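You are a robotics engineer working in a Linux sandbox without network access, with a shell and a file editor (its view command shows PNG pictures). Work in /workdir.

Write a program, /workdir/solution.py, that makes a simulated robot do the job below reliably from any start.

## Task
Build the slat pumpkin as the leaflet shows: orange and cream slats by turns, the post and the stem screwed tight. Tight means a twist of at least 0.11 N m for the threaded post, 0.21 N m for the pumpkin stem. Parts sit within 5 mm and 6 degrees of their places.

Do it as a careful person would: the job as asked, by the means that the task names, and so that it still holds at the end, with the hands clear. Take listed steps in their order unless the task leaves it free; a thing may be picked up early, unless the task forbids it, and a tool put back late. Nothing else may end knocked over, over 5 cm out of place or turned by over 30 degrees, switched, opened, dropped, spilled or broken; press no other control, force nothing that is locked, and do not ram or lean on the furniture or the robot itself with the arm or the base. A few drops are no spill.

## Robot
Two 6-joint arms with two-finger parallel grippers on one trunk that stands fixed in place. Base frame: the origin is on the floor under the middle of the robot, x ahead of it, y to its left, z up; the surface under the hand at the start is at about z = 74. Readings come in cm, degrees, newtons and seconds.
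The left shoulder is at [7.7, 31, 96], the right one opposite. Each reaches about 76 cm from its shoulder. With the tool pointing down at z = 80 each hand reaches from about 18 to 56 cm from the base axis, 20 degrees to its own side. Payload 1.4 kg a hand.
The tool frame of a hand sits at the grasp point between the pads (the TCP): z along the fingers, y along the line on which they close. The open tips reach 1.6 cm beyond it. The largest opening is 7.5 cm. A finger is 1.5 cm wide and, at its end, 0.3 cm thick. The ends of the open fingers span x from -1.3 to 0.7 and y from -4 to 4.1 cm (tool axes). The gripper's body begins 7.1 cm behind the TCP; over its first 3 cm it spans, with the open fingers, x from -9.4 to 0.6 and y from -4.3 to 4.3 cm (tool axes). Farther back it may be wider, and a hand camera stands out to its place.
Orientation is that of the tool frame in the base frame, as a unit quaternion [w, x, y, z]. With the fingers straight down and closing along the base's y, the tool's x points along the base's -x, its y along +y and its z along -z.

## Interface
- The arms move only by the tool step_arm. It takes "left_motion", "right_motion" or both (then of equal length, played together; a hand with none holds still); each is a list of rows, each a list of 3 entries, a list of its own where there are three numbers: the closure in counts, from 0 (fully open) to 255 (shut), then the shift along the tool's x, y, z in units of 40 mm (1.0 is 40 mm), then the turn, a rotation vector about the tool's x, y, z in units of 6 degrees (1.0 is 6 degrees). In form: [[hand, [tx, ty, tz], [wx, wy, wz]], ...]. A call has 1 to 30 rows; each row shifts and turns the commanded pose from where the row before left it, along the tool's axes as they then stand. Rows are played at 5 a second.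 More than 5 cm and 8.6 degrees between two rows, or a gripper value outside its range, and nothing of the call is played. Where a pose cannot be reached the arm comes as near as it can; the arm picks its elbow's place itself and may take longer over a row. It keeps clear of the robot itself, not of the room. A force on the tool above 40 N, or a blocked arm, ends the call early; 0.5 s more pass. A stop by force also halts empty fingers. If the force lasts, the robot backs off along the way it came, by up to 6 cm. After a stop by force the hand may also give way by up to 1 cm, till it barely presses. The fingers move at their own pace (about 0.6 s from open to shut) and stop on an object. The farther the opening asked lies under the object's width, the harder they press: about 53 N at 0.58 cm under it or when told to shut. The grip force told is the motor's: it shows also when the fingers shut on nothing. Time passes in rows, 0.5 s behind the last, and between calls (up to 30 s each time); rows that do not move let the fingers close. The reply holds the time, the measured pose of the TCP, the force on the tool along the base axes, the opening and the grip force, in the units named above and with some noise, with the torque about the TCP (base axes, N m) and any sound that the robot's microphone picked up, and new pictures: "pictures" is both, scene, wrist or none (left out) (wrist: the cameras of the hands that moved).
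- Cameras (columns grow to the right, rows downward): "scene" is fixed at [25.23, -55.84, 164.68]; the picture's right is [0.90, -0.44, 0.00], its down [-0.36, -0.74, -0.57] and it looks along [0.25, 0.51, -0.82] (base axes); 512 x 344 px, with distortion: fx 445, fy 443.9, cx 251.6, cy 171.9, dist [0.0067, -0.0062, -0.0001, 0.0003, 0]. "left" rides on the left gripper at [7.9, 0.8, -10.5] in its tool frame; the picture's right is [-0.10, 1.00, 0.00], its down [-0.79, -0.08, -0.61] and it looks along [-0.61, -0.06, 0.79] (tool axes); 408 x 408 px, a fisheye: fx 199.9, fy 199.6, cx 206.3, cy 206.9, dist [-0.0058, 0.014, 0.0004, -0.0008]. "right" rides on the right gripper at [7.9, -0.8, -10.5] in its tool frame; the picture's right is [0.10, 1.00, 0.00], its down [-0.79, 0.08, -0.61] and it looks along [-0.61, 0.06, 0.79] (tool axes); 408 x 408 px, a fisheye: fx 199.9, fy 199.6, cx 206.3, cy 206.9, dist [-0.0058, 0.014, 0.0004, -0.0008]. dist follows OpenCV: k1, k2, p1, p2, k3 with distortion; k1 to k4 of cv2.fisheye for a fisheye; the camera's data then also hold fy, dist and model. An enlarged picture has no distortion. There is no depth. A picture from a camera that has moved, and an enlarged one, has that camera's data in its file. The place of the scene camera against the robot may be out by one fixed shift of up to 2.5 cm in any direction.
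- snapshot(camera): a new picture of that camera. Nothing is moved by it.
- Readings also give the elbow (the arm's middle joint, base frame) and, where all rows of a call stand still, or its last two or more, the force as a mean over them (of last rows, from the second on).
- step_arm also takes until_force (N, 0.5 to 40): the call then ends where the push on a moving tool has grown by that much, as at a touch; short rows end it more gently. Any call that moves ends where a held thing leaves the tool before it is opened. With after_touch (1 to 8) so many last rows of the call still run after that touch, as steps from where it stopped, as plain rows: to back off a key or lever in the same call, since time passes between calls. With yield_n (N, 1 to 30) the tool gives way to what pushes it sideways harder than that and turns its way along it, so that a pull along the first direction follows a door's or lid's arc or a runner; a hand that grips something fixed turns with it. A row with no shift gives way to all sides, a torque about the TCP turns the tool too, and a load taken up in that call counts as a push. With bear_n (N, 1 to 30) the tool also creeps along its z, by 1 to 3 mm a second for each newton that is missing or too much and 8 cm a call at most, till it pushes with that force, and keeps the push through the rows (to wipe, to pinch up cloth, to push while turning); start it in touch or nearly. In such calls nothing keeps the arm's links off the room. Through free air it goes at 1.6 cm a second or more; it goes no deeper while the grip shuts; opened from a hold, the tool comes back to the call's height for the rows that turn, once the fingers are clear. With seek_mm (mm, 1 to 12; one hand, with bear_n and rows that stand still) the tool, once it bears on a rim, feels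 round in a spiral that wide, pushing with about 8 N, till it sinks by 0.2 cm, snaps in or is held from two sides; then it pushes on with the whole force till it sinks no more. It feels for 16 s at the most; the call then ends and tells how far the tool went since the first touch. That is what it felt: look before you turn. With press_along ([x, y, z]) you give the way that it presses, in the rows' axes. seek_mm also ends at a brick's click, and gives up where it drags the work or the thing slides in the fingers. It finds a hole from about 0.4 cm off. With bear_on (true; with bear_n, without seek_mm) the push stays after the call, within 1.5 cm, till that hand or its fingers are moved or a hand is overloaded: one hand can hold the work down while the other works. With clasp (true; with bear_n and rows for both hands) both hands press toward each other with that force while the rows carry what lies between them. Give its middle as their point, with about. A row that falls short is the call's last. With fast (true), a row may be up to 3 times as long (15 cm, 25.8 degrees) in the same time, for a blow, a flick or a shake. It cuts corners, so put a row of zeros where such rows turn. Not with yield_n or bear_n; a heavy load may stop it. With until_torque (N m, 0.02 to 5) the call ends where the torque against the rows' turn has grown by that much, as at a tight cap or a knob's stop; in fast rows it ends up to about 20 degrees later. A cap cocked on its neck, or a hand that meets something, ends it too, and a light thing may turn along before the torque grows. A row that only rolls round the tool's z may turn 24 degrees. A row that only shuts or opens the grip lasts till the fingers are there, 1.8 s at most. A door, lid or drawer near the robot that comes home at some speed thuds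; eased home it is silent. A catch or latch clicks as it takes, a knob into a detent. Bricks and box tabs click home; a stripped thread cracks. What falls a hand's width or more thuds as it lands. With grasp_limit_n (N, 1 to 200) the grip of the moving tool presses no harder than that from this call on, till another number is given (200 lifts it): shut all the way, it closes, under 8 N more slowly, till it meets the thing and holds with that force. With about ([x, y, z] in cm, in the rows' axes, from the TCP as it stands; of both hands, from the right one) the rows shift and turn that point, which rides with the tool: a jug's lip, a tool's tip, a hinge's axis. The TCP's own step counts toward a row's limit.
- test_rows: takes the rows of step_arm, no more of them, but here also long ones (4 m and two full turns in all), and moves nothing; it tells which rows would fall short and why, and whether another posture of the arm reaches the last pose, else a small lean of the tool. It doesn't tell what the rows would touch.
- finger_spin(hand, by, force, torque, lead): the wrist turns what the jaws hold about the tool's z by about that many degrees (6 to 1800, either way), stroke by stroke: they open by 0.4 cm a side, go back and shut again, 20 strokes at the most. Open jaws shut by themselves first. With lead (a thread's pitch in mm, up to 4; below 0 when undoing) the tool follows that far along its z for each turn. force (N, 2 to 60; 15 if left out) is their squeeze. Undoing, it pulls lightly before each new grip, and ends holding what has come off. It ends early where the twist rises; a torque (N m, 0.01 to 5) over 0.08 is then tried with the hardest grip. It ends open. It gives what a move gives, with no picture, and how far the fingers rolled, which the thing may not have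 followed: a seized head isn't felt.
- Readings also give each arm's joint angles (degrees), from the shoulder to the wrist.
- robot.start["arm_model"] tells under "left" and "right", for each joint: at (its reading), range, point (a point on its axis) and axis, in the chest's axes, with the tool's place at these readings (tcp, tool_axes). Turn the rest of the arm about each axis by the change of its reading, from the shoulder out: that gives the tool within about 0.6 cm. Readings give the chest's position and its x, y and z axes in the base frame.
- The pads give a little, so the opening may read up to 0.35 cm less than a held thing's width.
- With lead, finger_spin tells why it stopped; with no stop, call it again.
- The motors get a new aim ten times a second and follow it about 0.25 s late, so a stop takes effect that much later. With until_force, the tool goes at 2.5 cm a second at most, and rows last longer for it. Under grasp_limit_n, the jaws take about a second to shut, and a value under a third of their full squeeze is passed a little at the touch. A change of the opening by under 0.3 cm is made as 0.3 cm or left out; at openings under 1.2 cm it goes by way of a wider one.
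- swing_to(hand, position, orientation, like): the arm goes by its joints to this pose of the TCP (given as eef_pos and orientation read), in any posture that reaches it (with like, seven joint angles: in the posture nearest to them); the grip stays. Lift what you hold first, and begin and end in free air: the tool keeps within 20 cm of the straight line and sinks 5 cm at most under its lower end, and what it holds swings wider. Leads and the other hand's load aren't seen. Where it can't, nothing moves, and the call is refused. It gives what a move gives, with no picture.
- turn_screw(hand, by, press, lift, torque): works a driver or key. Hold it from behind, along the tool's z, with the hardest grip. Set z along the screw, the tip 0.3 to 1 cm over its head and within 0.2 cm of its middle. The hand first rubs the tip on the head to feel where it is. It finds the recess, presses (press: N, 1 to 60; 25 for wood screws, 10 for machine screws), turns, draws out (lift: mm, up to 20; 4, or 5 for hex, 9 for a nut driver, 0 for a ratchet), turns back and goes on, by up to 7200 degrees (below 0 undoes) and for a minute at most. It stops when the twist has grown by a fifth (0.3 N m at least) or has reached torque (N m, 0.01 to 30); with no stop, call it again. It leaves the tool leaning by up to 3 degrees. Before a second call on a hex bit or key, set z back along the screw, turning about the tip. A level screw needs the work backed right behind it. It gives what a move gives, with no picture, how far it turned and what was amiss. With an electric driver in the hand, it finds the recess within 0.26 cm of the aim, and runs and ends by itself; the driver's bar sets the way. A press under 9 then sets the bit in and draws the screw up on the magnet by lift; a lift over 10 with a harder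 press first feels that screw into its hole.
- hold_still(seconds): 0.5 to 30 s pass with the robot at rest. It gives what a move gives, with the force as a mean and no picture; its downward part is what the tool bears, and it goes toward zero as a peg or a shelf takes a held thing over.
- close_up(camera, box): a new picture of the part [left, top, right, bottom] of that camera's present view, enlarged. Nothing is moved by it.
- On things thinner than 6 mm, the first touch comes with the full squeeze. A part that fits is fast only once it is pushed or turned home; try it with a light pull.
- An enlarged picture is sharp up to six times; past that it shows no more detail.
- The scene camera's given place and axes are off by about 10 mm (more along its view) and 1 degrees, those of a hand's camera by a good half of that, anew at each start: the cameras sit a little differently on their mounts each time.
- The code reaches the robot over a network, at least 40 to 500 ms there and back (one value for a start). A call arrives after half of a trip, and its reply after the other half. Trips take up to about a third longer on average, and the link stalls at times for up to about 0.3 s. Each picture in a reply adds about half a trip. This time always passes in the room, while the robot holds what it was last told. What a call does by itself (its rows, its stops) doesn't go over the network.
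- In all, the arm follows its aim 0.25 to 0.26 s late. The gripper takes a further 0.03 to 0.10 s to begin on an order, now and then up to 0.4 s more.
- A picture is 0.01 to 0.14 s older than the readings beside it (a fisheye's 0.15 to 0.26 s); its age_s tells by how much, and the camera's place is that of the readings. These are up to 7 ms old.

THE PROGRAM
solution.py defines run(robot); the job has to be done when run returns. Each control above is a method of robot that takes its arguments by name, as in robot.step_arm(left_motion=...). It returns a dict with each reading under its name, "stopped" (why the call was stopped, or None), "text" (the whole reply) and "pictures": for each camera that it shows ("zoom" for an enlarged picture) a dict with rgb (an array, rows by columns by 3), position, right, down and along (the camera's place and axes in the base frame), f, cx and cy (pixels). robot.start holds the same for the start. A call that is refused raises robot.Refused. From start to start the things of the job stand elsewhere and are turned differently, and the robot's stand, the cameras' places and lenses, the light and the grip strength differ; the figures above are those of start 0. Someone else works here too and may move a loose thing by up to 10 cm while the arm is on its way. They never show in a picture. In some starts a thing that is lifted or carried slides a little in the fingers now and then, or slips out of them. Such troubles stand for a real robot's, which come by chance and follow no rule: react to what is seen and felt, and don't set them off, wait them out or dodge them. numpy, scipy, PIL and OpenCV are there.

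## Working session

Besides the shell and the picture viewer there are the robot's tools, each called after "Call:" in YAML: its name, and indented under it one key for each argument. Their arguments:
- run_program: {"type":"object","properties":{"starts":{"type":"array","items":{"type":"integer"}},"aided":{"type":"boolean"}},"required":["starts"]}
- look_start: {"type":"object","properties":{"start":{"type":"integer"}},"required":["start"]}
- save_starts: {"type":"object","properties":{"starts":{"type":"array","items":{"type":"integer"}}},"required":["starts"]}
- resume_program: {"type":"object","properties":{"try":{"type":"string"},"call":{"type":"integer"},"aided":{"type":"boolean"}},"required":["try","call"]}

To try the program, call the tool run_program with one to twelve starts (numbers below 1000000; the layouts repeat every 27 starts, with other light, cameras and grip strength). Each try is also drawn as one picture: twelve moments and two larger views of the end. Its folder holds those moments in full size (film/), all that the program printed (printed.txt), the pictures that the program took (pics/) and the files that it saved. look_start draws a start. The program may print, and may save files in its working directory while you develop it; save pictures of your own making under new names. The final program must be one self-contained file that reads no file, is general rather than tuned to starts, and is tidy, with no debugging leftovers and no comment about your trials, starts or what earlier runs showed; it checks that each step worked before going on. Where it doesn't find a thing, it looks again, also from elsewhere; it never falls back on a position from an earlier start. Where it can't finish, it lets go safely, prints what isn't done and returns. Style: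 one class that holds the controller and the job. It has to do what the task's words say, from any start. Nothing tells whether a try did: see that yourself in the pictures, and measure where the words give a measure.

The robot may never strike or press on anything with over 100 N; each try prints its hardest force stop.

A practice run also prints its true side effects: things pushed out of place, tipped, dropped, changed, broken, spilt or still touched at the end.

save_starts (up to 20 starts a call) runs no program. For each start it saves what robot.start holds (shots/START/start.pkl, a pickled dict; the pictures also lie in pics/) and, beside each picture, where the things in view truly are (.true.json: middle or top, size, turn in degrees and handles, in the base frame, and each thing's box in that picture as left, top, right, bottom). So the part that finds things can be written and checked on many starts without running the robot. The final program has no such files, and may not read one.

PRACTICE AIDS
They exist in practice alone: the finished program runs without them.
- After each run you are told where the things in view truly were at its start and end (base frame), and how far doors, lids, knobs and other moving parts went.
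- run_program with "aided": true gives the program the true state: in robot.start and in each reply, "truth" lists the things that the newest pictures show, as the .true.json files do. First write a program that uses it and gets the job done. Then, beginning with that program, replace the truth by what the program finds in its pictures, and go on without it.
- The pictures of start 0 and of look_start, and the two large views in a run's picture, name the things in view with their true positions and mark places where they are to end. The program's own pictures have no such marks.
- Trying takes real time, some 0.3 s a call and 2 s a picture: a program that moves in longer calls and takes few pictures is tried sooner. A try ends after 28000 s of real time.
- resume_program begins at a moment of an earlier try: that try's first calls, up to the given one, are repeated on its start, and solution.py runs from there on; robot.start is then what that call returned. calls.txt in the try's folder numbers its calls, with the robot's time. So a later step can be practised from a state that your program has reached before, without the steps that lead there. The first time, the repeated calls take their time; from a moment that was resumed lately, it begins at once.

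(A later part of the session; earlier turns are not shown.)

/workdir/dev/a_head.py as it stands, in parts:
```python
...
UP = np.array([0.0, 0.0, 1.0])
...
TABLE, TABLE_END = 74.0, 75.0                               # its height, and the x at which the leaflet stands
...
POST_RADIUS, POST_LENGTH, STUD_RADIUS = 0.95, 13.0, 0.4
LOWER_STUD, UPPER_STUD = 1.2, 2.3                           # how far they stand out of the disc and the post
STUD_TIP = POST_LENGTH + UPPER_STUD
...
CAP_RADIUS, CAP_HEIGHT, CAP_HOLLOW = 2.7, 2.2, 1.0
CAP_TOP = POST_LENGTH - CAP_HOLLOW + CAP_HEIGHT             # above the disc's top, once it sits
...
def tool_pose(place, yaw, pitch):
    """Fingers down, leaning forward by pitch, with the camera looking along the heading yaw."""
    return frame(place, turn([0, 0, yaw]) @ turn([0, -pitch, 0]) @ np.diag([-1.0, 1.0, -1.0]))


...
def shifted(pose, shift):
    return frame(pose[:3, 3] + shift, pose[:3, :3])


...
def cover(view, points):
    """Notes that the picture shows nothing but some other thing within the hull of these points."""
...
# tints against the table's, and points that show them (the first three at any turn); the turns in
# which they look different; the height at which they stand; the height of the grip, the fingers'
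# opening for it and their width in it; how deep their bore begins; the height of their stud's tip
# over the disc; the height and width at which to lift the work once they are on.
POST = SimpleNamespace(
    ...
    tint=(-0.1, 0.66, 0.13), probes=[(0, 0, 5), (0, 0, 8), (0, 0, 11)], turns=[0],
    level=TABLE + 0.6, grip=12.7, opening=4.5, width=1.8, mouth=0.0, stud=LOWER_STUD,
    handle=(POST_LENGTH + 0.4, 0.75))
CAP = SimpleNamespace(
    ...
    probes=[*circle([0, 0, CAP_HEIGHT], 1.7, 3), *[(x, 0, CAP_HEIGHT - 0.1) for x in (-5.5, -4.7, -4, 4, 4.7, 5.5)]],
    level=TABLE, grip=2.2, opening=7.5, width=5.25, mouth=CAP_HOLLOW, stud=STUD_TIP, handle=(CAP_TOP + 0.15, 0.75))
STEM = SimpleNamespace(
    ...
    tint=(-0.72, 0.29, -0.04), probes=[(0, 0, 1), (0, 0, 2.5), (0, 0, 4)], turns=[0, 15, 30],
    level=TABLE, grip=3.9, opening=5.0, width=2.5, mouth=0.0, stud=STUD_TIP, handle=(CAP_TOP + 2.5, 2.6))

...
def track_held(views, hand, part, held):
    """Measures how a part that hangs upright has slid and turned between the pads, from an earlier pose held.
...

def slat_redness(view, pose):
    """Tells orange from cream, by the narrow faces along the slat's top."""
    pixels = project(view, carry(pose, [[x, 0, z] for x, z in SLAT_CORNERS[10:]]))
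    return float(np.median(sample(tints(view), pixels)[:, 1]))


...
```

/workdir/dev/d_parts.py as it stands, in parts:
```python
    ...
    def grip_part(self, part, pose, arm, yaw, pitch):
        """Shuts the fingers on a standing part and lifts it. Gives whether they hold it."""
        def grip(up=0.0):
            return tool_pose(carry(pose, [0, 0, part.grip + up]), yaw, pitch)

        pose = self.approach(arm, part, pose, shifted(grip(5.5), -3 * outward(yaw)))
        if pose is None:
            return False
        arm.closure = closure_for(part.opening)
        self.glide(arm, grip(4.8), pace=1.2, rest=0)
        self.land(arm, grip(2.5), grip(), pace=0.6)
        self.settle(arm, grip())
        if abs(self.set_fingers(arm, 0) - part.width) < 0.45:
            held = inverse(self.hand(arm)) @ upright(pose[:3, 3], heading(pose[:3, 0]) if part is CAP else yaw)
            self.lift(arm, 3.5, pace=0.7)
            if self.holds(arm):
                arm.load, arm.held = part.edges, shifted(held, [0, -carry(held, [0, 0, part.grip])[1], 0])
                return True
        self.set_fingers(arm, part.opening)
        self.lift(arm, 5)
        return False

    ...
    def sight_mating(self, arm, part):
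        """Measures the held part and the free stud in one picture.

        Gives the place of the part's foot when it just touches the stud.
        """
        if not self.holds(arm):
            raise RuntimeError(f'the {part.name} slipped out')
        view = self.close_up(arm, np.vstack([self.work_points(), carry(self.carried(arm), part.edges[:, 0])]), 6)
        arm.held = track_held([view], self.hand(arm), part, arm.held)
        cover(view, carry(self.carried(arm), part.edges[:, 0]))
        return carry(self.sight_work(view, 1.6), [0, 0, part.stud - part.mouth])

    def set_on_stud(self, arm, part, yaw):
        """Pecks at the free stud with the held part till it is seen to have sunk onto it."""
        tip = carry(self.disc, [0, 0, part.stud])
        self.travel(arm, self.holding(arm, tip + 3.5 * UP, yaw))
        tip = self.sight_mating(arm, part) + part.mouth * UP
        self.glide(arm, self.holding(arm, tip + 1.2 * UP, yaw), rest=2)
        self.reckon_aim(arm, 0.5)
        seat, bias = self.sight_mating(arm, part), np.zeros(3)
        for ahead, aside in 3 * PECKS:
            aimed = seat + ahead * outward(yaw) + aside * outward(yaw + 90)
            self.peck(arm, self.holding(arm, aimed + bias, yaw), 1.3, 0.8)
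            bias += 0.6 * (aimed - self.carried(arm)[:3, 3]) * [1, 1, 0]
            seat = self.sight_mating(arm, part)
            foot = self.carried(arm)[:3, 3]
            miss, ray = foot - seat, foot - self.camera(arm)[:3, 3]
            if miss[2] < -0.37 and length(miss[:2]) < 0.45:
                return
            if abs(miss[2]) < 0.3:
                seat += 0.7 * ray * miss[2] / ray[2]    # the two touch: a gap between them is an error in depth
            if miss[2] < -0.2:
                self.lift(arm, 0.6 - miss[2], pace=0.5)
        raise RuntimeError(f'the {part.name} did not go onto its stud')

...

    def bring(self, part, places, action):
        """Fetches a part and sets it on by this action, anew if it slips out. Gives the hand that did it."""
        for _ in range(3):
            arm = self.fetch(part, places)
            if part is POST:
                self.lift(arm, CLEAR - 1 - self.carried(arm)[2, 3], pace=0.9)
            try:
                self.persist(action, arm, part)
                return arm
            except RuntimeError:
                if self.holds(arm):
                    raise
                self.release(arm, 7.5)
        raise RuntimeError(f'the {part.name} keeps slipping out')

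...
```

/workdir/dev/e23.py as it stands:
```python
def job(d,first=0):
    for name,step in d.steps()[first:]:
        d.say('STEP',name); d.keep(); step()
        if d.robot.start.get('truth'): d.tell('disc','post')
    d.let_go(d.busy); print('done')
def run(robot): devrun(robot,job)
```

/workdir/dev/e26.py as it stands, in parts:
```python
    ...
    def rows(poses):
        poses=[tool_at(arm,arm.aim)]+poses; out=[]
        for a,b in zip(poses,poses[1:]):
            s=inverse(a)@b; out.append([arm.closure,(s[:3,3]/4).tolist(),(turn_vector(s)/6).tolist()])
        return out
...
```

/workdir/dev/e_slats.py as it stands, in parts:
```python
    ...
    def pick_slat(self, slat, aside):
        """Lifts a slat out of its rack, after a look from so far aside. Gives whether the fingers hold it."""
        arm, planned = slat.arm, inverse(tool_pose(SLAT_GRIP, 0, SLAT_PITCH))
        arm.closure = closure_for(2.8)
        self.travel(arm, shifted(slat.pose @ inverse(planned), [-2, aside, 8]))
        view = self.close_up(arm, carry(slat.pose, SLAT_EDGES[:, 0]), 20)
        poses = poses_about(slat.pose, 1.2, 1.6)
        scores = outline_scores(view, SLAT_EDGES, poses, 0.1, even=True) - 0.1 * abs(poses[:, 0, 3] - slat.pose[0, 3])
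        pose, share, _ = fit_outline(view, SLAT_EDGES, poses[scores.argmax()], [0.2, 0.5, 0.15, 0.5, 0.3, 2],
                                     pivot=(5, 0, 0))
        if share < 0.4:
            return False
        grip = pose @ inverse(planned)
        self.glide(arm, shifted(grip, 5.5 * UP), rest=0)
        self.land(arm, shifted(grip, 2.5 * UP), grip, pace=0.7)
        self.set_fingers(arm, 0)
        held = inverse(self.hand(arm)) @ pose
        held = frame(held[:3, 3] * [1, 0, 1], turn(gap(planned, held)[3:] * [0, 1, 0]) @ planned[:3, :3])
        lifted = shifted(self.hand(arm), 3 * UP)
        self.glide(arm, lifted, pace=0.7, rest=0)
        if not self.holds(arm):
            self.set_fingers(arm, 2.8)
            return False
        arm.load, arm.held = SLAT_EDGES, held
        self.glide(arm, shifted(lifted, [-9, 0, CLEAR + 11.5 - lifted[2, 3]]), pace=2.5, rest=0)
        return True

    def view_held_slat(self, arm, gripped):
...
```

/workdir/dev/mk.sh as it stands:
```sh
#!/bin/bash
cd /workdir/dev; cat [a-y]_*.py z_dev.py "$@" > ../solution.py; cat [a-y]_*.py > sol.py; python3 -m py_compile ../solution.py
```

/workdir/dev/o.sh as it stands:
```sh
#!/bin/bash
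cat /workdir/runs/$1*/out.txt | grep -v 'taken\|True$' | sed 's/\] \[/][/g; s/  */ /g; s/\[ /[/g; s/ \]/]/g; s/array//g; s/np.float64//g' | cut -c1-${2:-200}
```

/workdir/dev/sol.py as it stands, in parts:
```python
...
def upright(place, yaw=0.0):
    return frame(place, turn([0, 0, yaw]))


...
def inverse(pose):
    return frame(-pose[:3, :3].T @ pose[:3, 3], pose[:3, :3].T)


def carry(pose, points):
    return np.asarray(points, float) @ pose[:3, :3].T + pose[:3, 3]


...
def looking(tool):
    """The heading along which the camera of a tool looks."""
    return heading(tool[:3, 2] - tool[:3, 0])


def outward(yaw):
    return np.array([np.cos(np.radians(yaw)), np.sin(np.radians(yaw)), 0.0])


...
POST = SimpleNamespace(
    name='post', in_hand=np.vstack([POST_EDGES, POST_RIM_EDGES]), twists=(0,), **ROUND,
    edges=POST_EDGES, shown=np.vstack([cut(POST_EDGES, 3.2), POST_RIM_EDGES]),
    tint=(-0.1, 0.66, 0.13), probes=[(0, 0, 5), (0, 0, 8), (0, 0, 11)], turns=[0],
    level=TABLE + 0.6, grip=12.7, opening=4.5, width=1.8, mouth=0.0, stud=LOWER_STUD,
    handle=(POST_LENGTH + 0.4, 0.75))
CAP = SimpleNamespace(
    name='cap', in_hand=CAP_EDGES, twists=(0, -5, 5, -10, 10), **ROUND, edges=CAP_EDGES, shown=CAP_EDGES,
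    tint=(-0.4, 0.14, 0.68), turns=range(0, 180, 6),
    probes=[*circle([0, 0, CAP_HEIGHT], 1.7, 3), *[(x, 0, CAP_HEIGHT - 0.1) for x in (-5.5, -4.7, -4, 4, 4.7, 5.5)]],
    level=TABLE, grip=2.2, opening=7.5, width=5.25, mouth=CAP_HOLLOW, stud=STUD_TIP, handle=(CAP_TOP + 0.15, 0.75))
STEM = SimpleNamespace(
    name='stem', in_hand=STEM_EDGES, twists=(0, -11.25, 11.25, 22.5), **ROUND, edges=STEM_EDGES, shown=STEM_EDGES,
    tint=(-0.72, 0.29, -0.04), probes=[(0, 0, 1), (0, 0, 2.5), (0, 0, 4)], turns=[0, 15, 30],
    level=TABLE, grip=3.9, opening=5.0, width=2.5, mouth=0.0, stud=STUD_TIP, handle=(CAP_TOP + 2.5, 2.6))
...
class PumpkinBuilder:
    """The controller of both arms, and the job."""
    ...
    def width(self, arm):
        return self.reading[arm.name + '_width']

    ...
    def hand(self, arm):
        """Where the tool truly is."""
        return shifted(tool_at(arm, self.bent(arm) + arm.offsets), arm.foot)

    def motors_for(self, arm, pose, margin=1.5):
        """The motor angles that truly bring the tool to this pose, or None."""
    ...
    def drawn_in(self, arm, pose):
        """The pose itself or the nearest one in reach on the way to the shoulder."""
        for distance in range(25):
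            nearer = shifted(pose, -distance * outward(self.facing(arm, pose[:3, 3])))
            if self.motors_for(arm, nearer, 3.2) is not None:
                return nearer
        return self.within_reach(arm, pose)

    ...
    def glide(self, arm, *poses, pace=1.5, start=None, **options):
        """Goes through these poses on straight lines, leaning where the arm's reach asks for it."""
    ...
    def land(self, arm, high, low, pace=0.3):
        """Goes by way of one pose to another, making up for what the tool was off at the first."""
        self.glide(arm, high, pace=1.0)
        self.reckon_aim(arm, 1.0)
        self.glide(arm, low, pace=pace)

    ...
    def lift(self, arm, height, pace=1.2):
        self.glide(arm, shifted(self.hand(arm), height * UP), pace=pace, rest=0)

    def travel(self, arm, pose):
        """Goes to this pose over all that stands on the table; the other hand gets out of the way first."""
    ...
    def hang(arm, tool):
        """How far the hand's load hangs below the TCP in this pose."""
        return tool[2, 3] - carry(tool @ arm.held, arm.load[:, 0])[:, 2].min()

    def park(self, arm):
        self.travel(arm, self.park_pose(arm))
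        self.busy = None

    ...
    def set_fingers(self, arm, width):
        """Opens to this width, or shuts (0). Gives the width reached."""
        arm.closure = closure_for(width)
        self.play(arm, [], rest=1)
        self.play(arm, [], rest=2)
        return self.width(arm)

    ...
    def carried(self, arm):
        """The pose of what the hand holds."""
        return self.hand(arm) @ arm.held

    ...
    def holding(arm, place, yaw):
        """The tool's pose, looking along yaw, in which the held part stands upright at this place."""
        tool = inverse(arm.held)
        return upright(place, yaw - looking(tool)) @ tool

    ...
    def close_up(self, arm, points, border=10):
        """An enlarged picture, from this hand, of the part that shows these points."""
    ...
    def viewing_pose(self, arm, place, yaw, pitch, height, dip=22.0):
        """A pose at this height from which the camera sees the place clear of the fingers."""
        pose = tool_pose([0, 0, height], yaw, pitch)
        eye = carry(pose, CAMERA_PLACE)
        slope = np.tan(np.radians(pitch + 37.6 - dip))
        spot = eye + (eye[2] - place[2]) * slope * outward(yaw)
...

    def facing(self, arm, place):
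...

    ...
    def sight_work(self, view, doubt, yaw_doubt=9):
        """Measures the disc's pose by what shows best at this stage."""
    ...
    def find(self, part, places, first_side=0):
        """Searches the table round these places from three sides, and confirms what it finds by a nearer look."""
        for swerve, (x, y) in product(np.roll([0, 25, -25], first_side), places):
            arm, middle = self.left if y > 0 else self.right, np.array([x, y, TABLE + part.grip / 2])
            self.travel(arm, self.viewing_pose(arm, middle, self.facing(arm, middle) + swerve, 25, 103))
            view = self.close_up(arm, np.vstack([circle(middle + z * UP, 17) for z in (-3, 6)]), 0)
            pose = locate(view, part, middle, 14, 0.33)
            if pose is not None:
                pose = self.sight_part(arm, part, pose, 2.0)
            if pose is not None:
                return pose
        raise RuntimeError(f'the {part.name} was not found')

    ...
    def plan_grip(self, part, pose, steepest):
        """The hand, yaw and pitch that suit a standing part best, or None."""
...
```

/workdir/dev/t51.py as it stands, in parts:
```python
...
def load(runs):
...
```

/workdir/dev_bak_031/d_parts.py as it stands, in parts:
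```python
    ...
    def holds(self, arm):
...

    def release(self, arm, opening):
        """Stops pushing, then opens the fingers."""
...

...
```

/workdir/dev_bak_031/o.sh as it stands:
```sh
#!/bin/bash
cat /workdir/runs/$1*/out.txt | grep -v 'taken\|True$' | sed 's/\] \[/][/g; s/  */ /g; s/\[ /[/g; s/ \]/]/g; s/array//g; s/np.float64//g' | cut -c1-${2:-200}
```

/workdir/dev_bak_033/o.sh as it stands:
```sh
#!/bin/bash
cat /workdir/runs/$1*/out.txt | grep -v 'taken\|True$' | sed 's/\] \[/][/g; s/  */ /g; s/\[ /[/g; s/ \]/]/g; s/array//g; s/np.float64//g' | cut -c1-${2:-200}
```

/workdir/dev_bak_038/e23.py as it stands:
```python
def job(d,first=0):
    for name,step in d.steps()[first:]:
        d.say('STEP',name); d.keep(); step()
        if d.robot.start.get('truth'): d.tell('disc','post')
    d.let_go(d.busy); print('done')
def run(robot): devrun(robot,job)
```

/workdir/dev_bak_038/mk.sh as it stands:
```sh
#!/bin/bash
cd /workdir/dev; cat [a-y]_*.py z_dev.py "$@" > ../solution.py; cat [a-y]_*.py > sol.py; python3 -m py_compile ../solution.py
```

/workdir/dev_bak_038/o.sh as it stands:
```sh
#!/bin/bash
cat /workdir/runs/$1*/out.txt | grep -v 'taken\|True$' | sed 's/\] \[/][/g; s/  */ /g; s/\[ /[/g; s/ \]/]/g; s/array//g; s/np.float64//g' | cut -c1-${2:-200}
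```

```bash
cd /workdir/dev; ./o.sh 047_start454701 | sed -n '/STEP the leaf cap/,$p' | head -40; for d in /workdir/runs/04[5-7]_start*; do r=$(basename $d); echo $r $(./o.sh $r | grep "GRIP cap\|GRIP stem\|GRIP post" | cut -d' ' -f4,7,8); done
```

```text
[660 1117] STEP the leaf cap
[663 1121] part stem (([58.83, 16.47, 73.77]), ([0.28, -0.4 , 43.62]))
[667 1128] part cap (([65.51, -20.28, 73.52]), ([0.04, 0.47, 85.16]))
[667 1128] PULL [65.51 -20.28 73.52] 85 right 9.3 42.0 [3.8 0.6 0.] 9.3 0.0
[670 1137] part cap (([65.59, -19.79, 73.62]), ([0.1 , 0.3 , 84.75]))
[672 1144] settle [-0. -0.08 -0.03][-0. -0.08 -0.03] pitch 42
[678 1154] part cap (([60.88, -20.97, 73.59]), ([0.09, 0.35, 87.2]))
[681 1164] part cap (([60.79, -20.63, 73.6]), ([0.07, 0.4 , 87.24]))
[685 1172] settle [0.08 -0.1 0.3][-0.01 -0.18 0.03] pitch 32
[688 1177] GRIP cap right 64 32 5.15 [-0.16 0. 0.13]
[692 1184] top (([29.31, -1.15, 91.83]), ([-0.07, 0.38, -0.11]))
[692 1184] held cap True [0. 0.02 -1.53][-0.75 0.74 3.04]
[692 1184] mate miss [0.25 -0.01 2.6] mid [0.24 0.01] lean [-0.14 1.21]
[694 1187] top (([29.3 , -1.09, 91.79]), ([-0.11, 0.37, -0.03]))
[694 1187] held cap True [0.03 -0.02 -0.02][-0.72 -0.02 0.27]
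[694 1187] mate miss [-0.08 -0.11 1.88] mid [-0.09 -0.1] lean [-0.44 0.81]
[696 1191] > stopped in row 4 (right hand): the held thing left the tool; the commanded pose is now the measured one
[697 1193] peck [29.27 -0.96 91.01] aimed [29.29 -1.09 90.79]
[697 1193] held cap False [0. 0. 0.][0. 0. 0.]
[748 1283] Traceback (most recent call last):
 File "solution.py", line 1834, in devrun
 try: f(d)
 ~^^^
 File "solution.py", line 1839, in job
 d.say('STEP',name); d.keep(); step()
 ~~~~^^
 File "solution.py", line 1488, in fit_cap
 arm = self.bring(CAP, CAP_PLACES, self.set_cap)
 File "solution.py", line 1446, in bring
 arm = self.fetch(part, places)
 File "solution.py", line 1334, in fetch
 pose = self.find(part, places, attempt // 3)
 File "solution.py", line 1232, in find
 raise RuntimeError(f'the {part.name} was not found')
RuntimeError: the cap was not found

045_start107 post 28 1.76 cap 40 5.26 stem 28 7.48 stem 40 2.62
045_start114 post 36 1.75 cap 30 5.28 stem 38 2.61
045_start116 post 30 1.76 cap 26 5.26 stem 24 2.8
045_start120 post 28 1.76 cap 34 5.27 stem 28 2.61
045_start121 post 32 1.76 cap 34 5.22 stem 42 2.59
045_start124 post 32 1.76 cap 30 5.26 stem 18 2.59
045_start141 post 36 1.78 cap 30 5.25 stem 38 2.59
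045_start148 post 32 1.76 cap 36 5.24 stem 42 2.59
045_start161 post 28 1.77 cap 40 5.28 stem 30 2.61
045_start94 post 32 1.74 cap 34 5.2 stem 42 2.59
046_start115 post 32 1.76 cap 16 5.26 stem 16 2.59
046_start117 post 30 1.77 cap 32 7.5 cap 34 5.28 stem 16 2.62
046_start118 post 30 1.76 cap 34 5.28 stem 16 2.6
046_start119 post 34 1.77 cap 32 5.28 stem 42 2.82
046_start122 post 32 1.77 cap 32 5.22 stem 38 2.61
046_start123 post 30 1.77 cap 28 5.28 stem 20 2.61
046_start125 post 30 1.77 cap 16 5.28 stem 16 7.5 stem 16 2.6
046_start126 post 30 1.77 cap 30 5.28 stem 38 2.57
046_start127 post 30 1.77 cap 40 5.04 stem 48 2.6
046_start128 post 28 1.76 cap 40 5.06 stem 34 2.58
047_start203022 post 32 1.77 cap 32 5.27 stem 16 2.6
047_start280236 post 30 1.76 cap 24 5.27 stem 30 2.62
047_start443367 post 28 1.76 cap 16 5.26 stem 40 2.61
047_start454701 post 26 1.79 cap 32 5.15
047_start54024 post 28 1.77 cap 32 7.5 cap 24 5.26 stem 26 2.58
047_start637114 post 34 1.78 cap 24 5.28 stem 20 2.61
047_start660568 post 32 1.76 cap 36 5.05 stem 42 2.6
047_start826630 post 32 1.76 cap 24 5.26 stem 42 2.61
047_start940595 post 26 1.77 cap 34 5.26 stem 24 2.62
047_start94447 post 30 1.78 cap 30 7.46 cap 18 5.28 stem 50 2.82
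```

```bash
cd /workdir/dev; cat > t98.py <<'E'
import pickle,glob,sys,numpy as np
from sol import *
np.set_printoptions(precision=2,suppress=True)
part={'cap':CAP,'stem':STEM,'post':POST}[sys.argv[1]]; rows=[]
for d in sorted(glob.glob('/workdir/runs/04[4-7]_*')+glob.glob('/workdir/runs/03[89]_*')):
    try: log=pickle.load(open(d+'/log.pkl','rb'))
    except Exception: continue
    es=[e for e in log if 'fit2' in e and len(e['fit2'][0])==len(part.in_hand) and e['control']=='close_up']
    if not es: continue
    out=[]
    for e in (es[0],es[-1]):
        n=e['kw']['camera']; H=e['arms'][n]['hand']; P=e['fit2'][1]
        t=carry(inverse(P),H[:3,3]); T=inverse(P)@H; yaw=looking(T); p=np.degrees(np.arccos(-T[2,2]))
        out+=[p,-t@outward(yaw),t[2]-part.grip]
    w=[x['reply'][n+'_width'] for x in log if x['n']<=es[0]['n'] and n+'_width' in x['reply']][-1]
    rows.append((d.split('/')[-1],np.array(out[:3]+[w]+out[4:])))
A=np.array([r[1] for r in rows]); print('pitch, centre ahead of TCP, TCP above grip, width, last ahead, last above'); print(len(A),A.mean(0),A.std(0))
for n,r in rows:
    if abs(r[1])>0.4 or abs(r[2])>0.4 or r[3]<part.width-0.08: print(n,r)
E
./mk.sh e23.py; python3 t98.py cap; python3 t98.py stem; python3 t98.py post | head -12
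```

```text
pitch, centre ahead of TCP, TCP above grip, width, last ahead, last above
53 [29.89  0.03 -0.04  5.22  0.02 -0.05] [6.48 0.22 0.34 0.08 0.22 0.34]
038_start52 [24.53 -0.57  0.26  5.08 -0.57  0.26]
038_start62 [24.92  0.52 -0.21  5.3   0.49 -0.22]
039_start56 [29.91 -0.2   0.22  5.05 -0.17  0.24]
039_start57 [23.11  0.1   0.43  5.25  0.1   0.43]
039_start66 [38.63 -0.35  0.5   5.08 -0.36  0.49]
039_start71 [14.45 -0.05  1.08  5.12 -0.09  1.05]
044_start110 [30.77 -0.44  0.06  5.04 -0.47  0.06]
046_start119 [32.23  0.12 -0.42  5.28  0.11 -0.43]
046_start127 [40.25 -0.52 -0.31  5.04 -0.61 -0.35]
046_start128 [40.68 -0.26 -0.16  5.06 -0.26 -0.17]
047_start454701 [31.87  0.22  1.55  5.11  0.24  1.57]
047_start660568 [35.74 -0.34 -0.03  5.05 -0.34 -0.02]
047_start826630 [22.98  0.45 -0.27  5.26  0.45 -0.28]
pitch, centre ahead of TCP, TCP above grip, width, last ahead, last above
51 [32.1   0.1  -0.19  2.62  0.07 -0.2 ] [10.97  0.26  0.43  0.06  0.27  0.42]
038_start50 [22.94 -0.31  0.73  2.67 -0.3   0.73]
038_start62 [21.37  0.52 -0.57  2.65  0.54 -0.55]
039_start57 [27.41  0.95 -0.58  2.64  0.88 -0.6 ]
039_start66 [28.75 -0.29  0.88  2.65 -0.31  0.86]
044_start111 [27.11  0.86 -1.36  2.81  0.83 -1.37]
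045_start116 [22.23  0.72 -1.52  2.8   0.82 -1.39]
046_start119 [43.23  0.67 -1.01  2.82  0.69 -0.96]
047_start280236 [29.92  0.44 -0.21  2.62  0.43 -0.22]
047_start826630 [40.12  0.2  -0.77  2.61  0.08 -0.79]
047_start94447 [48.49  0.44 -1.32  2.82  0.36 -1.32]
pitch, centre ahead of TCP, TCP above grip, width, last ahead, last above
59 [30.48  0.09  0.04  1.77  0.13  0.04] [2.3  0.18 0.28 0.01 0.27 0.29]
038_start48 [27.77  0.29  0.44  1.76  0.17  0.27]
038_start52 [31.86  0.08  0.58  1.75  0.19  0.52]
039_start49 [32.41  0.62  0.27  1.78  0.91  0.32]
039_start55 [31.09  0.02  0.64  1.78 -0.01  0.59]
039_start56 [29.88 -0.48  0.29  1.75 -0.59  0.23]
039_start71 [30.29 -0.08  0.61  1.76 -0.03  0.66]
044_start121 [31.9   0.4   0.11  1.76  0.42  0.13]
045_start116 [29.76  0.06 -0.42  1.76  0.09 -0.42]
045_start124 [31.58  0.19 -0.45  1.76  0.15 -0.47]
046_start115 [31.55  0.01 -0.4   1.76 -0.15 -0.42]
```

```bash
cd /workdir; rm -rf dev_bak_047; mkdir dev_bak_047; cp dev/[a-z]_*.py dev_bak_047/; cd dev; python3 - <<'E'
import re
def sub(f,a,b):
    s=open(f).read(); assert s.count(a)==1,(f,a,s.count(a)); open(f,'w').write(s.replace(a,b))
sub('a_head.py',"""# which they look different; the height at which they stand; the height of the grip, the fingers'
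# opening for it and their width in it; how deep their bore begins; the height of their stud's tip
# over the disc; the height and width at which to lift the work once they are on.""",
"""# which they look different; the height at which they stand; the height of the grip, how far short of
# their axis it lies, the fingers' opening for it, their width in it and how far the part may slide
# down in it; how deep their bore begins; the height of their stud's tip over the disc; the height
# and width at which to lift the work once they are on.""")
sub('a_head.py',"level=TABLE + 0.6, grip=12.7, opening=4.5, width=1.8, mouth=0.0, stud=LOWER_STUD,\n    handle=(POST_LENGTH + 0.4, 0.75))",
"level=TABLE + 0.6, grip=12.7, short=0.0, opening=4.5, width=1.8, slide=np.inf,\n    mouth=0.0, stud=LOWER_STUD, handle=(POST_LENGTH + 0.4, 0.75))")
sub('a_head.py',"level=TABLE, grip=2.2, opening=7.5, width=5.25, mouth=CAP_HOLLOW, stud=STUD_TIP, handle=(CAP_TOP + 0.15, 0.75))",
"level=TABLE, grip=2.2, short=0.35, opening=7.5, width=5.25, slide=0.85,\n    mouth=CAP_HOLLOW, stud=STUD_TIP, handle=(CAP_TOP + 0.15, 0.75))")
sub('a_head.py',"level=TABLE, grip=3.9, opening=5.0, width=2.5, mouth=0.0, stud=STUD_TIP, handle=(CAP_TOP + 2.5, 2.6))",
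"level=TABLE, grip=3.9, short=0.0, opening=5.0, width=2.5, slide=1.4,\n    mouth=0.0, stud=STUD_TIP, handle=(CAP_TOP + 2.5, 2.6))")
sub('a_head.py','''def slat_redness(''','''def slid_too_far(part, held):
    """Whether a part hangs so low between the pads that a touch may knock it out."""
    return inverse(held)[2, 3] - part.grip > part.slide


def slat_redness(''')
sub('d_parts.py','''        """Shuts the fingers on a standing part and lifts it. Gives whether they hold it."""
        def grip(up=0.0):
            return tool_pose(carry(pose, [0, 0, part.grip + up]), yaw, pitch)
''','''        """Shuts the fingers on a standing part and lifts it. Gives whether they hold it well."""
        def grip(up=0.0):
            return tool_pose(carry(pose, [0, 0, part.grip + up]) - part.short * outward(yaw), yaw, pitch)
''')
sub('d_parts.py','''            self.lift(arm, 3.5, pace=0.7)
            if self.holds(arm):
                arm.load, arm.held = part.edges, shifted(held, [0, -carry(held, [0, 0, part.grip])[1], 0])
                return True
        self.set_fingers(arm, part.opening)
''','''            held = shifted(held, [0, -carry(held, [0, 0, part.grip])[1], 0])
            self.lift(arm, 3.5, pace=0.7)
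            if self.holds(arm):
                view = self.close_up(arm, carry(self.hand(arm) @ held, part.edges[:, 0]), 30)
                if not slid_too_far(part, track_held([view], self.hand(arm), part, held)):
                    arm.load, arm.held = part.edges, held
                    return True
                self.glide(arm, grip(part.slide / 2), pace=0.4)
        self.release(arm, part.opening)
''')
sub('d_parts.py','''        cover(view, carry(self.carried(arm), part.edges[:, 0]))
        return carry(self.sight_work(view, 1.6)''','''        cover(view, carry(self.carried(arm), part.edges[:, 0]))
        return carry(self.sight_work(view, 1.6)''')
sub('d_parts.py','''        tip = self.sight_mating(arm, part) + part.mouth * UP
''','''        tip = self.sight_mating(arm, part) + part.mouth * UP
        if slid_too_far(part, arm.held):
            raise RuntimeError(f'the {part.name} is about to slip out')
''')
sub('d_parts.py','''        """Fetches a part and sets it on by this action, anew if it slips out. Gives the hand that did it."""
        for _ in range(3):''','''        """Fetches a part and sets it on by this action, anew if it slips. Gives the hand that did it."""
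        for _ in range(4):''')
sub('d_parts.py','''                if self.holds(arm):
                    raise
                self.release(arm, 7.5)
''','''                if not self.holds(arm):
                    self.release(arm, 7.5)
                elif arm.held is not None and slid_too_far(part, arm.held):
                    places = [self.put_aside(arm), *places]
                else:
                    raise
''')
sub('d_parts.py','''    def bring(self''','''    def put_aside(self, arm):
        """Sets what the hand holds on the table beside the pumpkin. Gives the place."""
        self.lift(arm, 3)
        spot = self.holding(arm, [38, 22 * arm.side, TABLE], 0)
        spot = shifted(spot, (TABLE + self.hang(arm, spot) - spot[2, 3]) * UP)
        self.travel(arm, shifted(spot, 2.5 * UP))
        self.land(arm, shifted(spot, 1.5 * UP), shifted(spot, -0.5 * UP))
        place = self.carried(arm)[:2, 3]
        self.release(arm, min(7.5, self.width(arm) + 2.0))
        self.lift(arm, 5)
        return place

    def bring(self''')
E
grep -n "def let_go" -A14 f_job.py; sed -n '/def sight_held_slat/,/^$/p' e_slats.py; grep -n "arm.held\b.*=\|arm.load.*=" *_*.py | grep -v z_dev
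```

```text
4:    def let_go(self, arm):
5-        """Sets down whatever the hand holds, beside the pumpkin, and parks the hand."""
6-        if arm.load is not None and self.holds(arm):
7-            self.lift(arm, 3)
8-            spot = tool_pose([34, 24 * arm.side, TABLE], 0, np.degrees(np.arccos(-self.hand(arm)[2, 2])))
9-            self.travel(arm, shifted(spot, (self.hang(arm, spot) + 2) * UP))
10-            self.lift(arm, -2.3, pace=0.4)
11-        if arm is self.busy:
12-            self.release(arm, min(7.5, self.width(arm) + 1.5))
13-            self.lift(arm, 5)
14-            self.park(arm)
15-
16-    def steps(self):
17-        return [('the disc', self.place_disc), ('the post', self.fit_post),
18-                ('the orange slats', lambda: self.fit_slats('orange')),
    def sight_held_slat(self, arm, earlier, gripped):
        """Measures how the slat has slid and turned since it was gripped, by a new view and one from elsewhere."""
        view = self.view_held_slat(arm, gripped)
        earlier.pose = view.pose
        arm.held = track_held([earlier, view], self.hand(arm), SLAT, gripped)

b_core.py:244:        arm.load = arm.held = None
d_parts.py:73:                    arm.load, arm.held = part.edges, held
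d_parts.py:148:        arm.held = track_held([view], self.hand(arm), part, arm.held)
e_slats.py:48:        arm.load, arm.held = SLAT_EDGES, held
e_slats.py:64:        arm.held = track_held([earlier, view], self.hand(arm), SLAT, gripped)
sol_old.py:815:        arm.load = arm.held = None
sol_old.py:1241:                arm.load, arm.held = part.edges, shifted(held, [0, -carry(held, [0, 0, part.grip])[1], 0])
sol_old.py:1295:        arm.held = track_held([view], self.hand(arm), part.in_hand, arm.held, part.twists)
sol_old.py:1472:        arm.load, arm.held = SLAT_EDGES, held
sol_old.py:1487:        arm.held = track_held([earlier, view], self.hand(arm), HELD_SLAT_EDGES, arm.held,
```

```bash
cd /workdir/dev; cat e_slats.py; python3 - <<'E'
import json,glob
import numpy as np
P=[]
for f in glob.glob('/workdir/shots/*/pics/*scene*.true.json')+glob.glob('/workdir/shots/*/*scene*.true.json'):
    d=json.load(open(f)); d=d if isinstance(d,list) else d.get('things',d)
    for t in d:
        c=t.get('centre') or t.get('middle') or t.get('top')
        P.append((t['name'],c,t.get('size')))
import collections
G=collections.defaultdict(list)
for n,c,s in P:
    G[''.join(ch for ch in n if not ch.isdigit())].append(c)
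for n,c in G.items():
    c=np.array(c); print(n,len(c),c.min(0),c.max(0))
E
```

```text
    # ---- Steps 3 and 4: the slats ----

    def survey_rack(self, arm):
        """Finds the five slats in the rack on this hand's side."""
        for y, height in ((24, 101), (17, 99), (31, 103)):
            middle = np.array([48.0, y * arm.side, RACK_TOP])
            self.travel(arm, self.within_reach(arm, self.viewing_pose(arm, middle + [2, 0, 5], 0, 25, height)))
            view = self.close_up(arm, [middle + [x, y, z] for x in (-6, 10) for y in (-17, 17) for z in (0, 13)], 0)
            poses = poses_about(upright(middle), 9, 20.5, step=RACK_PITCH / 16)
            scores = outline_scores(view, SLAT_EDGES, poses, 0.13).reshape(-1, 161)
            rows = sum(scores[:, 16 * k:16 * k + 97] for k in range(5)) / 5
            row, column = np.unravel_index(rows.argmax(), rows.shape)
            found = poses.reshape(-1, 161, 4, 4)[row, column:column + 65:16]
            if rows.max() > 0.35 and scores[row, column:column + 65:16].min() > 0.2:
                return [SimpleNamespace(arm=arm, pose=pose, redness=slat_redness(view, pose)) for pose in found]
        raise RuntimeError(f'the {arm.name} rack of slats was not found')

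    def survey_racks(self):
        """Finds all ten slats; the five redder ones are the orange ones."""
        self.racked = self.survey_rack(self.right) + self.survey_rack(self.left)
        for rank, slat in enumerate(sorted(self.racked, key=lambda slat: slat.redness)):
            slat.colour = 'cream' if rank < 5 else 'orange'

    def pick_slat(self, slat, aside):
        """Lifts a slat out of its rack, after a look from so far aside. Gives whether the fingers hold it."""
        arm, planned = slat.arm, inverse(tool_pose(SLAT_GRIP, 0, SLAT_PITCH))
        arm.closure = closure_for(2.8)
        self.travel(arm, shifted(slat.pose @ inverse(planned), [-2, aside, 8]))
        view = self.close_up(arm, carry(slat.pose, SLAT_EDGES[:, 0]), 20)
        poses = poses_about(slat.pose, 1.2, 1.6)
        scores = outline_scores(view, SLAT_EDGES, poses, 0.1, even=True) - 0.1 * abs(poses[:, 0, 3] - slat.pose[0, 3])
        pose, share, _ = fit_outline(view, SLAT_EDGES, poses[scores.argmax()], [0.2, 0.5, 0.15, 0.5, 0.3, 2],
                                     pivot=(5, 0, 0))
        if share < 0.4:
            return False
        grip = pose @ inverse(planned)
        self.glide(arm, shifted(grip, 5.5 * UP), rest=0)
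        self.land(arm, shifted(grip, 2.5 * UP), grip, pace=0.7)
        self.set_fingers(arm, 0)
        held = inverse(self.hand(arm)) @ pose
        held = frame(held[:3, 3] * [1, 0, 1], turn(gap(planned, held)[3:] * [0, 1, 0]) @ planned[:3, :3])
        lifted = shifted(self.hand(arm), 3 * UP)
        self.glide(arm, lifted, pace=0.7, rest=0)
        if not self.holds(arm):
            self.set_fingers(arm, 2.8)
            return False
        arm.load, arm.held = SLAT_EDGES, held
        self.glide(arm, shifted(lifted, [-9, 0, CLEAR + 11.5 - lifted[2, 3]]), pace=2.5, rest=0)
        return True

    def view_held_slat(self, arm, gripped):
        if not self.holds(arm):
            raise RuntimeError('a slat slipped out')
        points = [carry(self.hand(arm) @ held, SLAT_EDGES[:, 0]) for held in (gripped, arm.held)]
        view = self.close_up(arm, np.vstack(points), 18)
        view.hidden[:] = 0      # the edges that count lie in front of the fingers
        return view

    def sight_held_slat(self, arm, earlier, gripped):
        """Measures how the slat has slid and turned since it was gripped, by a new view and one from elsewhere."""
        view = self.view_held_slat(arm, gripped)
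        earlier.pose = view.pose
        arm.held = track_held([earlier, view], self.hand(arm), SLAT, gripped)

    @staticmethod
    def slat_over(seat, held, out, aside, up, lean=10.0, tilt=0.0):
        """The tool's pose that has the tab's outer end so far from where it enters the slot."""
        corner = frame([TAB_CORNER[0] + out, aside, up], turn([tilt, lean, 0]))
        return seat @ corner @ frame(-TAB_CORNER) @ inverse(held)

    def insert_slat(self, arm, seat, side):
        """Sets the tab's lowest corner down beside the slot, slides it in and presses the slat home.

        Gives whether the slat has gone down at the slot by the depth of its tab.
        """
        tip = carry(arm.held, TAB_CORNER)

        def at(out, aside, up, lean=10.0, tilt=6.0):
            return self.slat_over(seat, arm.held, out, side * aside, up, lean, -side * tilt)

        def tip_now():
            return (carry(inverse(seat) @ self.hand(arm), tip) - [TAB_CORNER[0], 0, 0]) * [1, side, 1]

        def lead(out, aside, down):
            return self.push_lead(arm, tip, seat[:3, :3] @ [out, side * aside, -down])

        wanted, landed = np.array([-0.19, -0.2]), np.full(3, np.inf)
        self.glide(arm, at(1.0, 0, 1.7), rest=0)
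        self.land(arm, at(*wanted, 1.5), at(*wanted, 0.45))
        if tip_now()[2] > 1.6:      # the slat hangs lower than it was seen to, and rests on the disc
            return False
        aimed = wanted + 0.8 * (wanted - tip_now()[:2])
        for _ in range(6):
            self.peck(arm, at(*aimed, 0), 1.2, 0.4)
            last, landed = landed, tip_now()
            if landed[2] > 0.28 and abs(landed[2] - last[2]) > 0.12:    # it may have stopped in the air
                self.reckon_aim(arm, 0.7)
            elif np.abs(landed[:2] - wanted).max() < 0.15 or landed[2] < -0.3 and abs(landed[1]) < 0.15:
                break
            else:
                aimed += 0.9 * (wanted - landed[:2])
        if landed[2] > 0.7:
            return False
        resting = arm.aim.copy()
        for force in np.arange(1.2, 4.1, 0.55):
            reply = self.ease(arm, resting + lead(0.22 * force, force, 0.5), 2)
            slid, sunk = tip_now()[1] - 0.16 * force, landed[2] - tip_now()[2]
            if slid > (1.8 if sunk > 0.35 else 1.2) or cut_short(reply):
                return False
            if slid > max(-0.05, landed[1] + 0.1) or sunk > 0.2:
                break
        out, level = tip_now()[0], max(landed[2], -0.15)
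        self.ease(arm, resting + lead(1.8, 0.8, 2.0), 3)
        self.glide(arm, at(out, slid, level - 0.2, 9, 0), start=at(out, slid, level), lead=lead(1.3, 0.4, 2))
        self.glide(arm, at(0, slid, level - 0.5, 3, 0), at(0, slid, level - 1.3, 0, 0), pace=0.25,
                   start=at(out, slid, level - 0.2, 9, 0), lead=lead(0.7, 0, 2.5))
        self.ease(arm, arm.aim + lead(-0.7, 0, 1.5), 2)
        return abs(tip_now()[0]) < 1.2 and tip_now()[2] < min(level, 0.3) - 0.85

    def set_slat(self, arm, slot):
        """Carries the held slat to its slot and seats it there."""
        def beside(up, farther=0.0):
            seat = self.slot_pose(slot)
            eye = carry(inverse(seat) @ self.slat_over(seat, arm.held, 0, 0, up, 7.5), CAMERA_PLACE)
            return self.slat_over(seat, arm.held, max(3.5, POST_RADIUS - eye[0]) + farther, 0, up, 7.5)

        def look(points):
            view = self.close_up(arm, points, 4)
            cover(view, carry(self.carried(arm), SLAT_EDGES[:, 0]))
            return view

        side = 1 if wrap(heading(self.slot_pose(slot)[:3, 0]) - self.facing(arm, self.disc[:3, 3])) > 0 else -1
        gripped = arm.held
        for attempt in range(9):
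            self.travel(arm, self.within_reach(arm, beside(CLEAR - DISC_TOP)))
            from_above = self.sight_work(look(self.work_points()), 2.0)
            if not self.well_placed(1.4):
                raise LookupError('the disc has strayed')
            aloft = self.view_held_slat(arm, gripped)
            self.glide(arm, beside(1.7, 2.2 * (attempt % 2)), pace=2.0, rest=2)
            self.sight_held_slat(arm, aloft, gripped)
            around = carry(self.slot_pose(slot), [[x, y, 0] for x in (0, 9) for y in (-5, 5)])
            seen = self.sight_slots(look(around), 1.6, 9, 0.18)
            if seen is None and attempt == 0:
                continue
            seat = self.slot_pose(slot, from_above if seen is None else seen)
            if self.insert_slat(arm, seat, side if attempt % 3 < 2 else -side):
                self.release(arm, 1.9)
                self.lift(arm, 4.5)
                return
            self.ease(arm, arm.motors, 2)
            self.lift(arm, DISC_TOP + 1.4 - carry(self.carried(arm), TAB_CORNER)[2], pace=0.6)
        raise RuntimeError('a slat did not go into its slot')

    def check_slat(self, arm, slot):
        """Looks down on the slat just set, to see that it stands in its slot and not farther out."""
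        for swerve in (0, 20, -20):
            self.travel(arm, self.within_reach(arm, self.slot_pose(slot) @ tool_pose([8.5, 0, 25], swerve, 10)))
            view = self.close_up(arm, np.vstack([circle(self.disc[:3, 3] + z * UP, 10) for z in (0, 12)]), 2)
            fingers = view.hidden.copy()
            seat = self.slot_pose(slot, self.sight_work(view, 3.0))
            view.hidden = fingers
            seated = poses_about(seat, 0.4, 0.4)
            astray = [pose @ frame([x, 0, z]) for pose in poses_about(seat, 0, 0.6)
                      for x in np.arange(1.2, 4, 0.2) for z in (0, -TAB_CORNER[2])]
            scores = [outline_scores(view, SLAT_EDGES, poses, 0.13, even=True).max() for poses in (seated, astray)]
            if scores[0] > max(0.28, scores[1] - 0.12):
                return
        raise RuntimeError('a slat does not stand in its slot')

    def fit_slats(self, colour):
        """Sets the five slats of this colour into every other slot.

        One slot points straight ahead. Each hand fills slots that point away from its own side.
        """
        slats = sorted((slat for slat in self.racked if slat.colour == colour),
                       key=lambda slat: (slat.arm is self.right, abs(slat.pose[1, 3])))
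        first = min((slot for slot in range(10) if slot not in self.filled),
                    key=lambda slot: abs(wrap(heading(self.slot_pose(slot)[:3, 0]) + 144)))
        for index, slat in sorted(enumerate(slats), key=lambda job: job[1].arm is not self.busy):
            arm, slot = slat.arm, (first + 2 * index) % 10
            self.next_slot = slot, arm.side * min(arm.side * (72 * index - 144), 36)
            self.arrange_work()
            if not any(self.pick_slat(slat, aside) for aside in (0, 1.5, -1.5, 0)):
                raise RuntimeError(f'one of the {colour} slats could not be picked up')
            self.persist(self.set_slat, arm, slot)
            self.filled.add(slot)
            self.next_slot = None
            self.persist(self.check_slat, arm, slot)
slotted disc 30 [ 41.8 -10.3  75.8] [59.1 12.5 75.8]
orange pumpkin slat 150 [ 50.5 -34.6  81.7] [50.5 38.7 81.7]
cream pumpkin slat 150 [ 50.5 -38.7  81.7] [50.5 34.6 81.7]
leaf cap 30 [ 48.9 -39.4  75.1] [72.  -1.7 75.1]
threaded post 30 [62.5 15.  82.2] [62.5 25.  82.2]
pumpkin stem 30 [ 50.7 -13.3  76.4] [69.3 18.8 76.4]
bow tie joiner 24 [45.5 41.9 75.6] [45.5 58.3 75.6]
cone pick 20 [ 22.5 -66.5  78.1] [ 22.5 -61.5  78.1]
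rose pick 16 [ 30.8 -61.4  77. ] [ 30.8 -61.4  77. ]
```

```bash
cd /workdir/dev; python3 - <<'E'
def sub(f,a,b):
    s=open(f).read(); assert s.count(a)==1,(f,a,s.count(a)); open(f,'w').write(s.replace(a,b))
sub('d_parts.py',"[38, 22 * arm.side, TABLE]","[35, 24 * arm.side, TABLE]")
sub('f_job.py','''            self.lift(arm, 3)
            spot = tool_pose([34, 24 * arm.side, TABLE], 0, np.degrees(np.arccos(-self.hand(arm)[2, 2])))
            self.travel(arm, shifted(spot, (self.hang(arm, spot) + 2) * UP))
            self.lift(arm, -2.3, pace=0.4)
        if arm is self.busy:
            self.release(arm, min(7.5, self.width(arm) + 1.5))
            self.lift(arm, 5)
            self.park(arm)
''','''            self.put_aside(arm)
        elif arm is self.busy:
            self.release(arm, min(7.5, self.width(arm) + 1.5))
            self.lift(arm, 5)
        if arm is self.busy:
            self.park(arm)
''')
E
./mk.sh e23.py; cat off.py | head -30; python3 - <<'E'
import pickle,sys
sys.path.insert(0,'/workdir/dev')
from sol import *
st=pickle.load(open('/workdir/runs/047_start454701/states.pkl','rb'))
b=PumpkinBuilder.__new__(PumpkinBuilder); b.__dict__.update(pickle.loads(st[max(k for k in st if k<=660)]))
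for arm in (b.left,b.right):
  for x in (35,):
    for z in (76,79,84,99):
        print(arm.name,x,z,[p for p in range(10,62,4) if b.motors_for(arm,tool_pose([x,24*arm.side,z],0,p),2.0) is None])
    m=np.array([35,24*arm.side,75.]); 
    for sw in (0,25,-25):
        P=b.viewing_pose(arm,m,b.facing(arm,m)+sw,25,103); print(P[:3,3].round(1),b.motors_for(arm,P,3.2) is not None, b.drawn_in(arm,P)[:3,3].round(1))
    for part in (CAP,STEM):
        for yaw in (-26,0,26):
            pl=b.plan_grip(part,upright([35,24*arm.side,74],yaw),40); print(part.name,yaw,pl and (pl[0].name,round(pl[1]),pl[2]))
E
```

```text
import sys,glob,pickle
from sol import *
from PIL import Image
np.set_printoptions(precision=2, suppress=True, linewidth=170)
def rundir(r): return (glob.glob(f'/workdir/runs/{r}') or glob.glob(f'/workdir/runs/{r}*'))[0]
def state(r,tag):
    b=PumpkinBuilder.__new__(PumpkinBuilder); b.__dict__.update(pickle.load(open(f'{rundir(r)}/state_{tag}.pkl','rb'))); return b
def log(r): return pickle.load(open(f'{rundir(r)}/log.pkl','rb'))
def pic(e):
    c,p=list(e['pics'].items())[0]; p=dict(p,rgb=cv2.imdecode(np.frombuffer(p['rgb'],np.uint8),1)); cam=e['kw'].get('camera',c)
    return make_view(p,e['arms'][cam]['camera'] if cam!='scene' else None)
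def mont(ims,out='/workdir/m1.png',cols=4,labels=None,scale=1):
    sys.path.insert(0,'/workdir'); from mont import mont as m
    m([np.clip(i,0,255).astype(np.uint8) for i in ims],out,cols,scale,[str(l) for l in labels] if labels is not None else None)
def sheet(r,ns=None,out='/workdir/m1.png',cols=4,scale=1):
    L=[e for e in log(r) if e['pics'] and (ns is None or e['n'] in ns)]
    mont([pic(e).rgb for e in L],out,cols,[e['n'] for e in L],scale)
def draw(im,view,pts,col=(0,255,0),k=1):
    for u in project(view,pts): cv2.circle(im,(int(round((u[0]+.5)*k-.5)),int(round((u[1]+.5)*k-.5))),0 if k==1 else 1,col,-1)
    return im
def overlay(view,edges,pose,col=(0,255,0),im=None):
    im=np.clip(view.rgb,0,255).astype(np.uint8).copy() if im is None else im
    o=edges[on_outline(edges,carry(inverse(pose),view.pose[:3,3]))]; px=project(view,carry(pose,o[:,0])); px=px[in_sight(view,px)]
    for u in px: cv2.circle(im,(int(round(u[0])),int(round(u[1]))),1,col,-1)
    return im
def fits(r,ns=None,cols=5,scale=0.7,gain=1.0,out='/workdir/m1.png'):
    ims=[];lab=[]
    for e in log(r):
        if not e['pics'] or e['control']!='close_up' or (ns is not None and e['n'] not in ns): continue
        v=pic(e); im=np.clip(v.rgb*gain,0,255).astype(np.uint8)
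left 35 76 []
left 35 79 []
left 35 84 []
left 35 99 []
[ 17.6  26.8 103. ] True [ 17.6  26.8 103. ]Traceback (most recent call last):
  File "<stdin>", line 12, in <module>
  File "/workdir/dev/sol.py", line 701, in drawn_in
    return self.within_reach(arm, pose)
           ~~~~~~~~~~~~~~~~~^^^^^^^^^^^
  File "/workdir/dev/sol.py", line 693, in within_reach
    raise RuntimeError(f'the {arm.name} arm does not reach {np.round(pose[:3, 3], 1)}')
RuntimeError: the left arm does not reach [ 18.   19.2 103. ]
```

```bash
cd /workdir/dev; python3 - <<'E'
def sub(f,a,b):
    s=open(f).read(); assert s.count(a)==1,(f,a,s.count(a)); open(f,'w').write(s.replace(a,b))
sub('d_parts.py',"np.array([x, y, TABLE + part.grip / 2])","np.array([max(x, 43), y, TABLE + part.grip / 2])")
E
./mk.sh e23.py; python3 - <<'E'
import pickle,sys
sys.path.insert(0,'/workdir/dev')
from sol import *
st=pickle.load(open('/workdir/runs/047_start454701/states.pkl','rb'))
b=PumpkinBuilder.__new__(PumpkinBuilder); b.__dict__.update(pickle.loads(st[max(k for k in st if k<=660)]))
for arm in (b.left,b.right):
    for y in (14,24,34):
      m=np.array([43,y*arm.side,75.]); 
      for sw in (0,25,-25):
        P=b.viewing_pose(arm,m,b.facing(arm,m)+sw,25,103); print(P[:3,3].round(1),b.motors_for(arm,P,3.2) is not None,end=' ')
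      print()
    for part in (CAP,STEM):
        for yaw in (-26,0,26):
            pl=b.plan_grip(part,upright([35,24*arm.side,74],yaw),40); print(part.name,yaw,pl and (pl[0].name,round(pl[1]),pl[2]))
E
```

```text
[ 26.5  20.3 103. ] True [ 25.4  12.8 103. ] True [ 30.7  26.7 103. ] True 
[ 25.5  26.1 103. ] True [ 26.2  18.5 103. ] True [ 28.   33.3 103. ] True 
[ 25.5  31.4 103. ] True [ 28.3  24.2 103. ] True [ 26.  39. 103.] True 
cap -26 ('left', -27, 16)
cap 0 ('left', -2, 16)
cap 26 ('left', 23, 16)
stem -26 ('left', -12, 16)
stem 0 ('left', -12, 16)
stem 26 ('left', -12, 16)
[ 27.1 -21.7 103. ] True [ 31.8 -27.7 103. ] True [ 25.3 -14.2 103. ] True 
[ 25.7 -27.6 103. ] True [ 28.8 -34.5 103. ] True [ 25.8 -19.9 103. ] True 
[ 25.4 -32.8 103. ] True [ 26.5 -40.4 103. ] True [ 27.5 -25.5 103. ] True 
cap -26 ('right', -23, 16)
cap 0 ('right', 2, 16)
cap 26 ('right', 27, 16)
stem -26 ('right', 12, 16)
stem 0 ('right', 12, 16)
stem 26 ('right', 12, 16)
```

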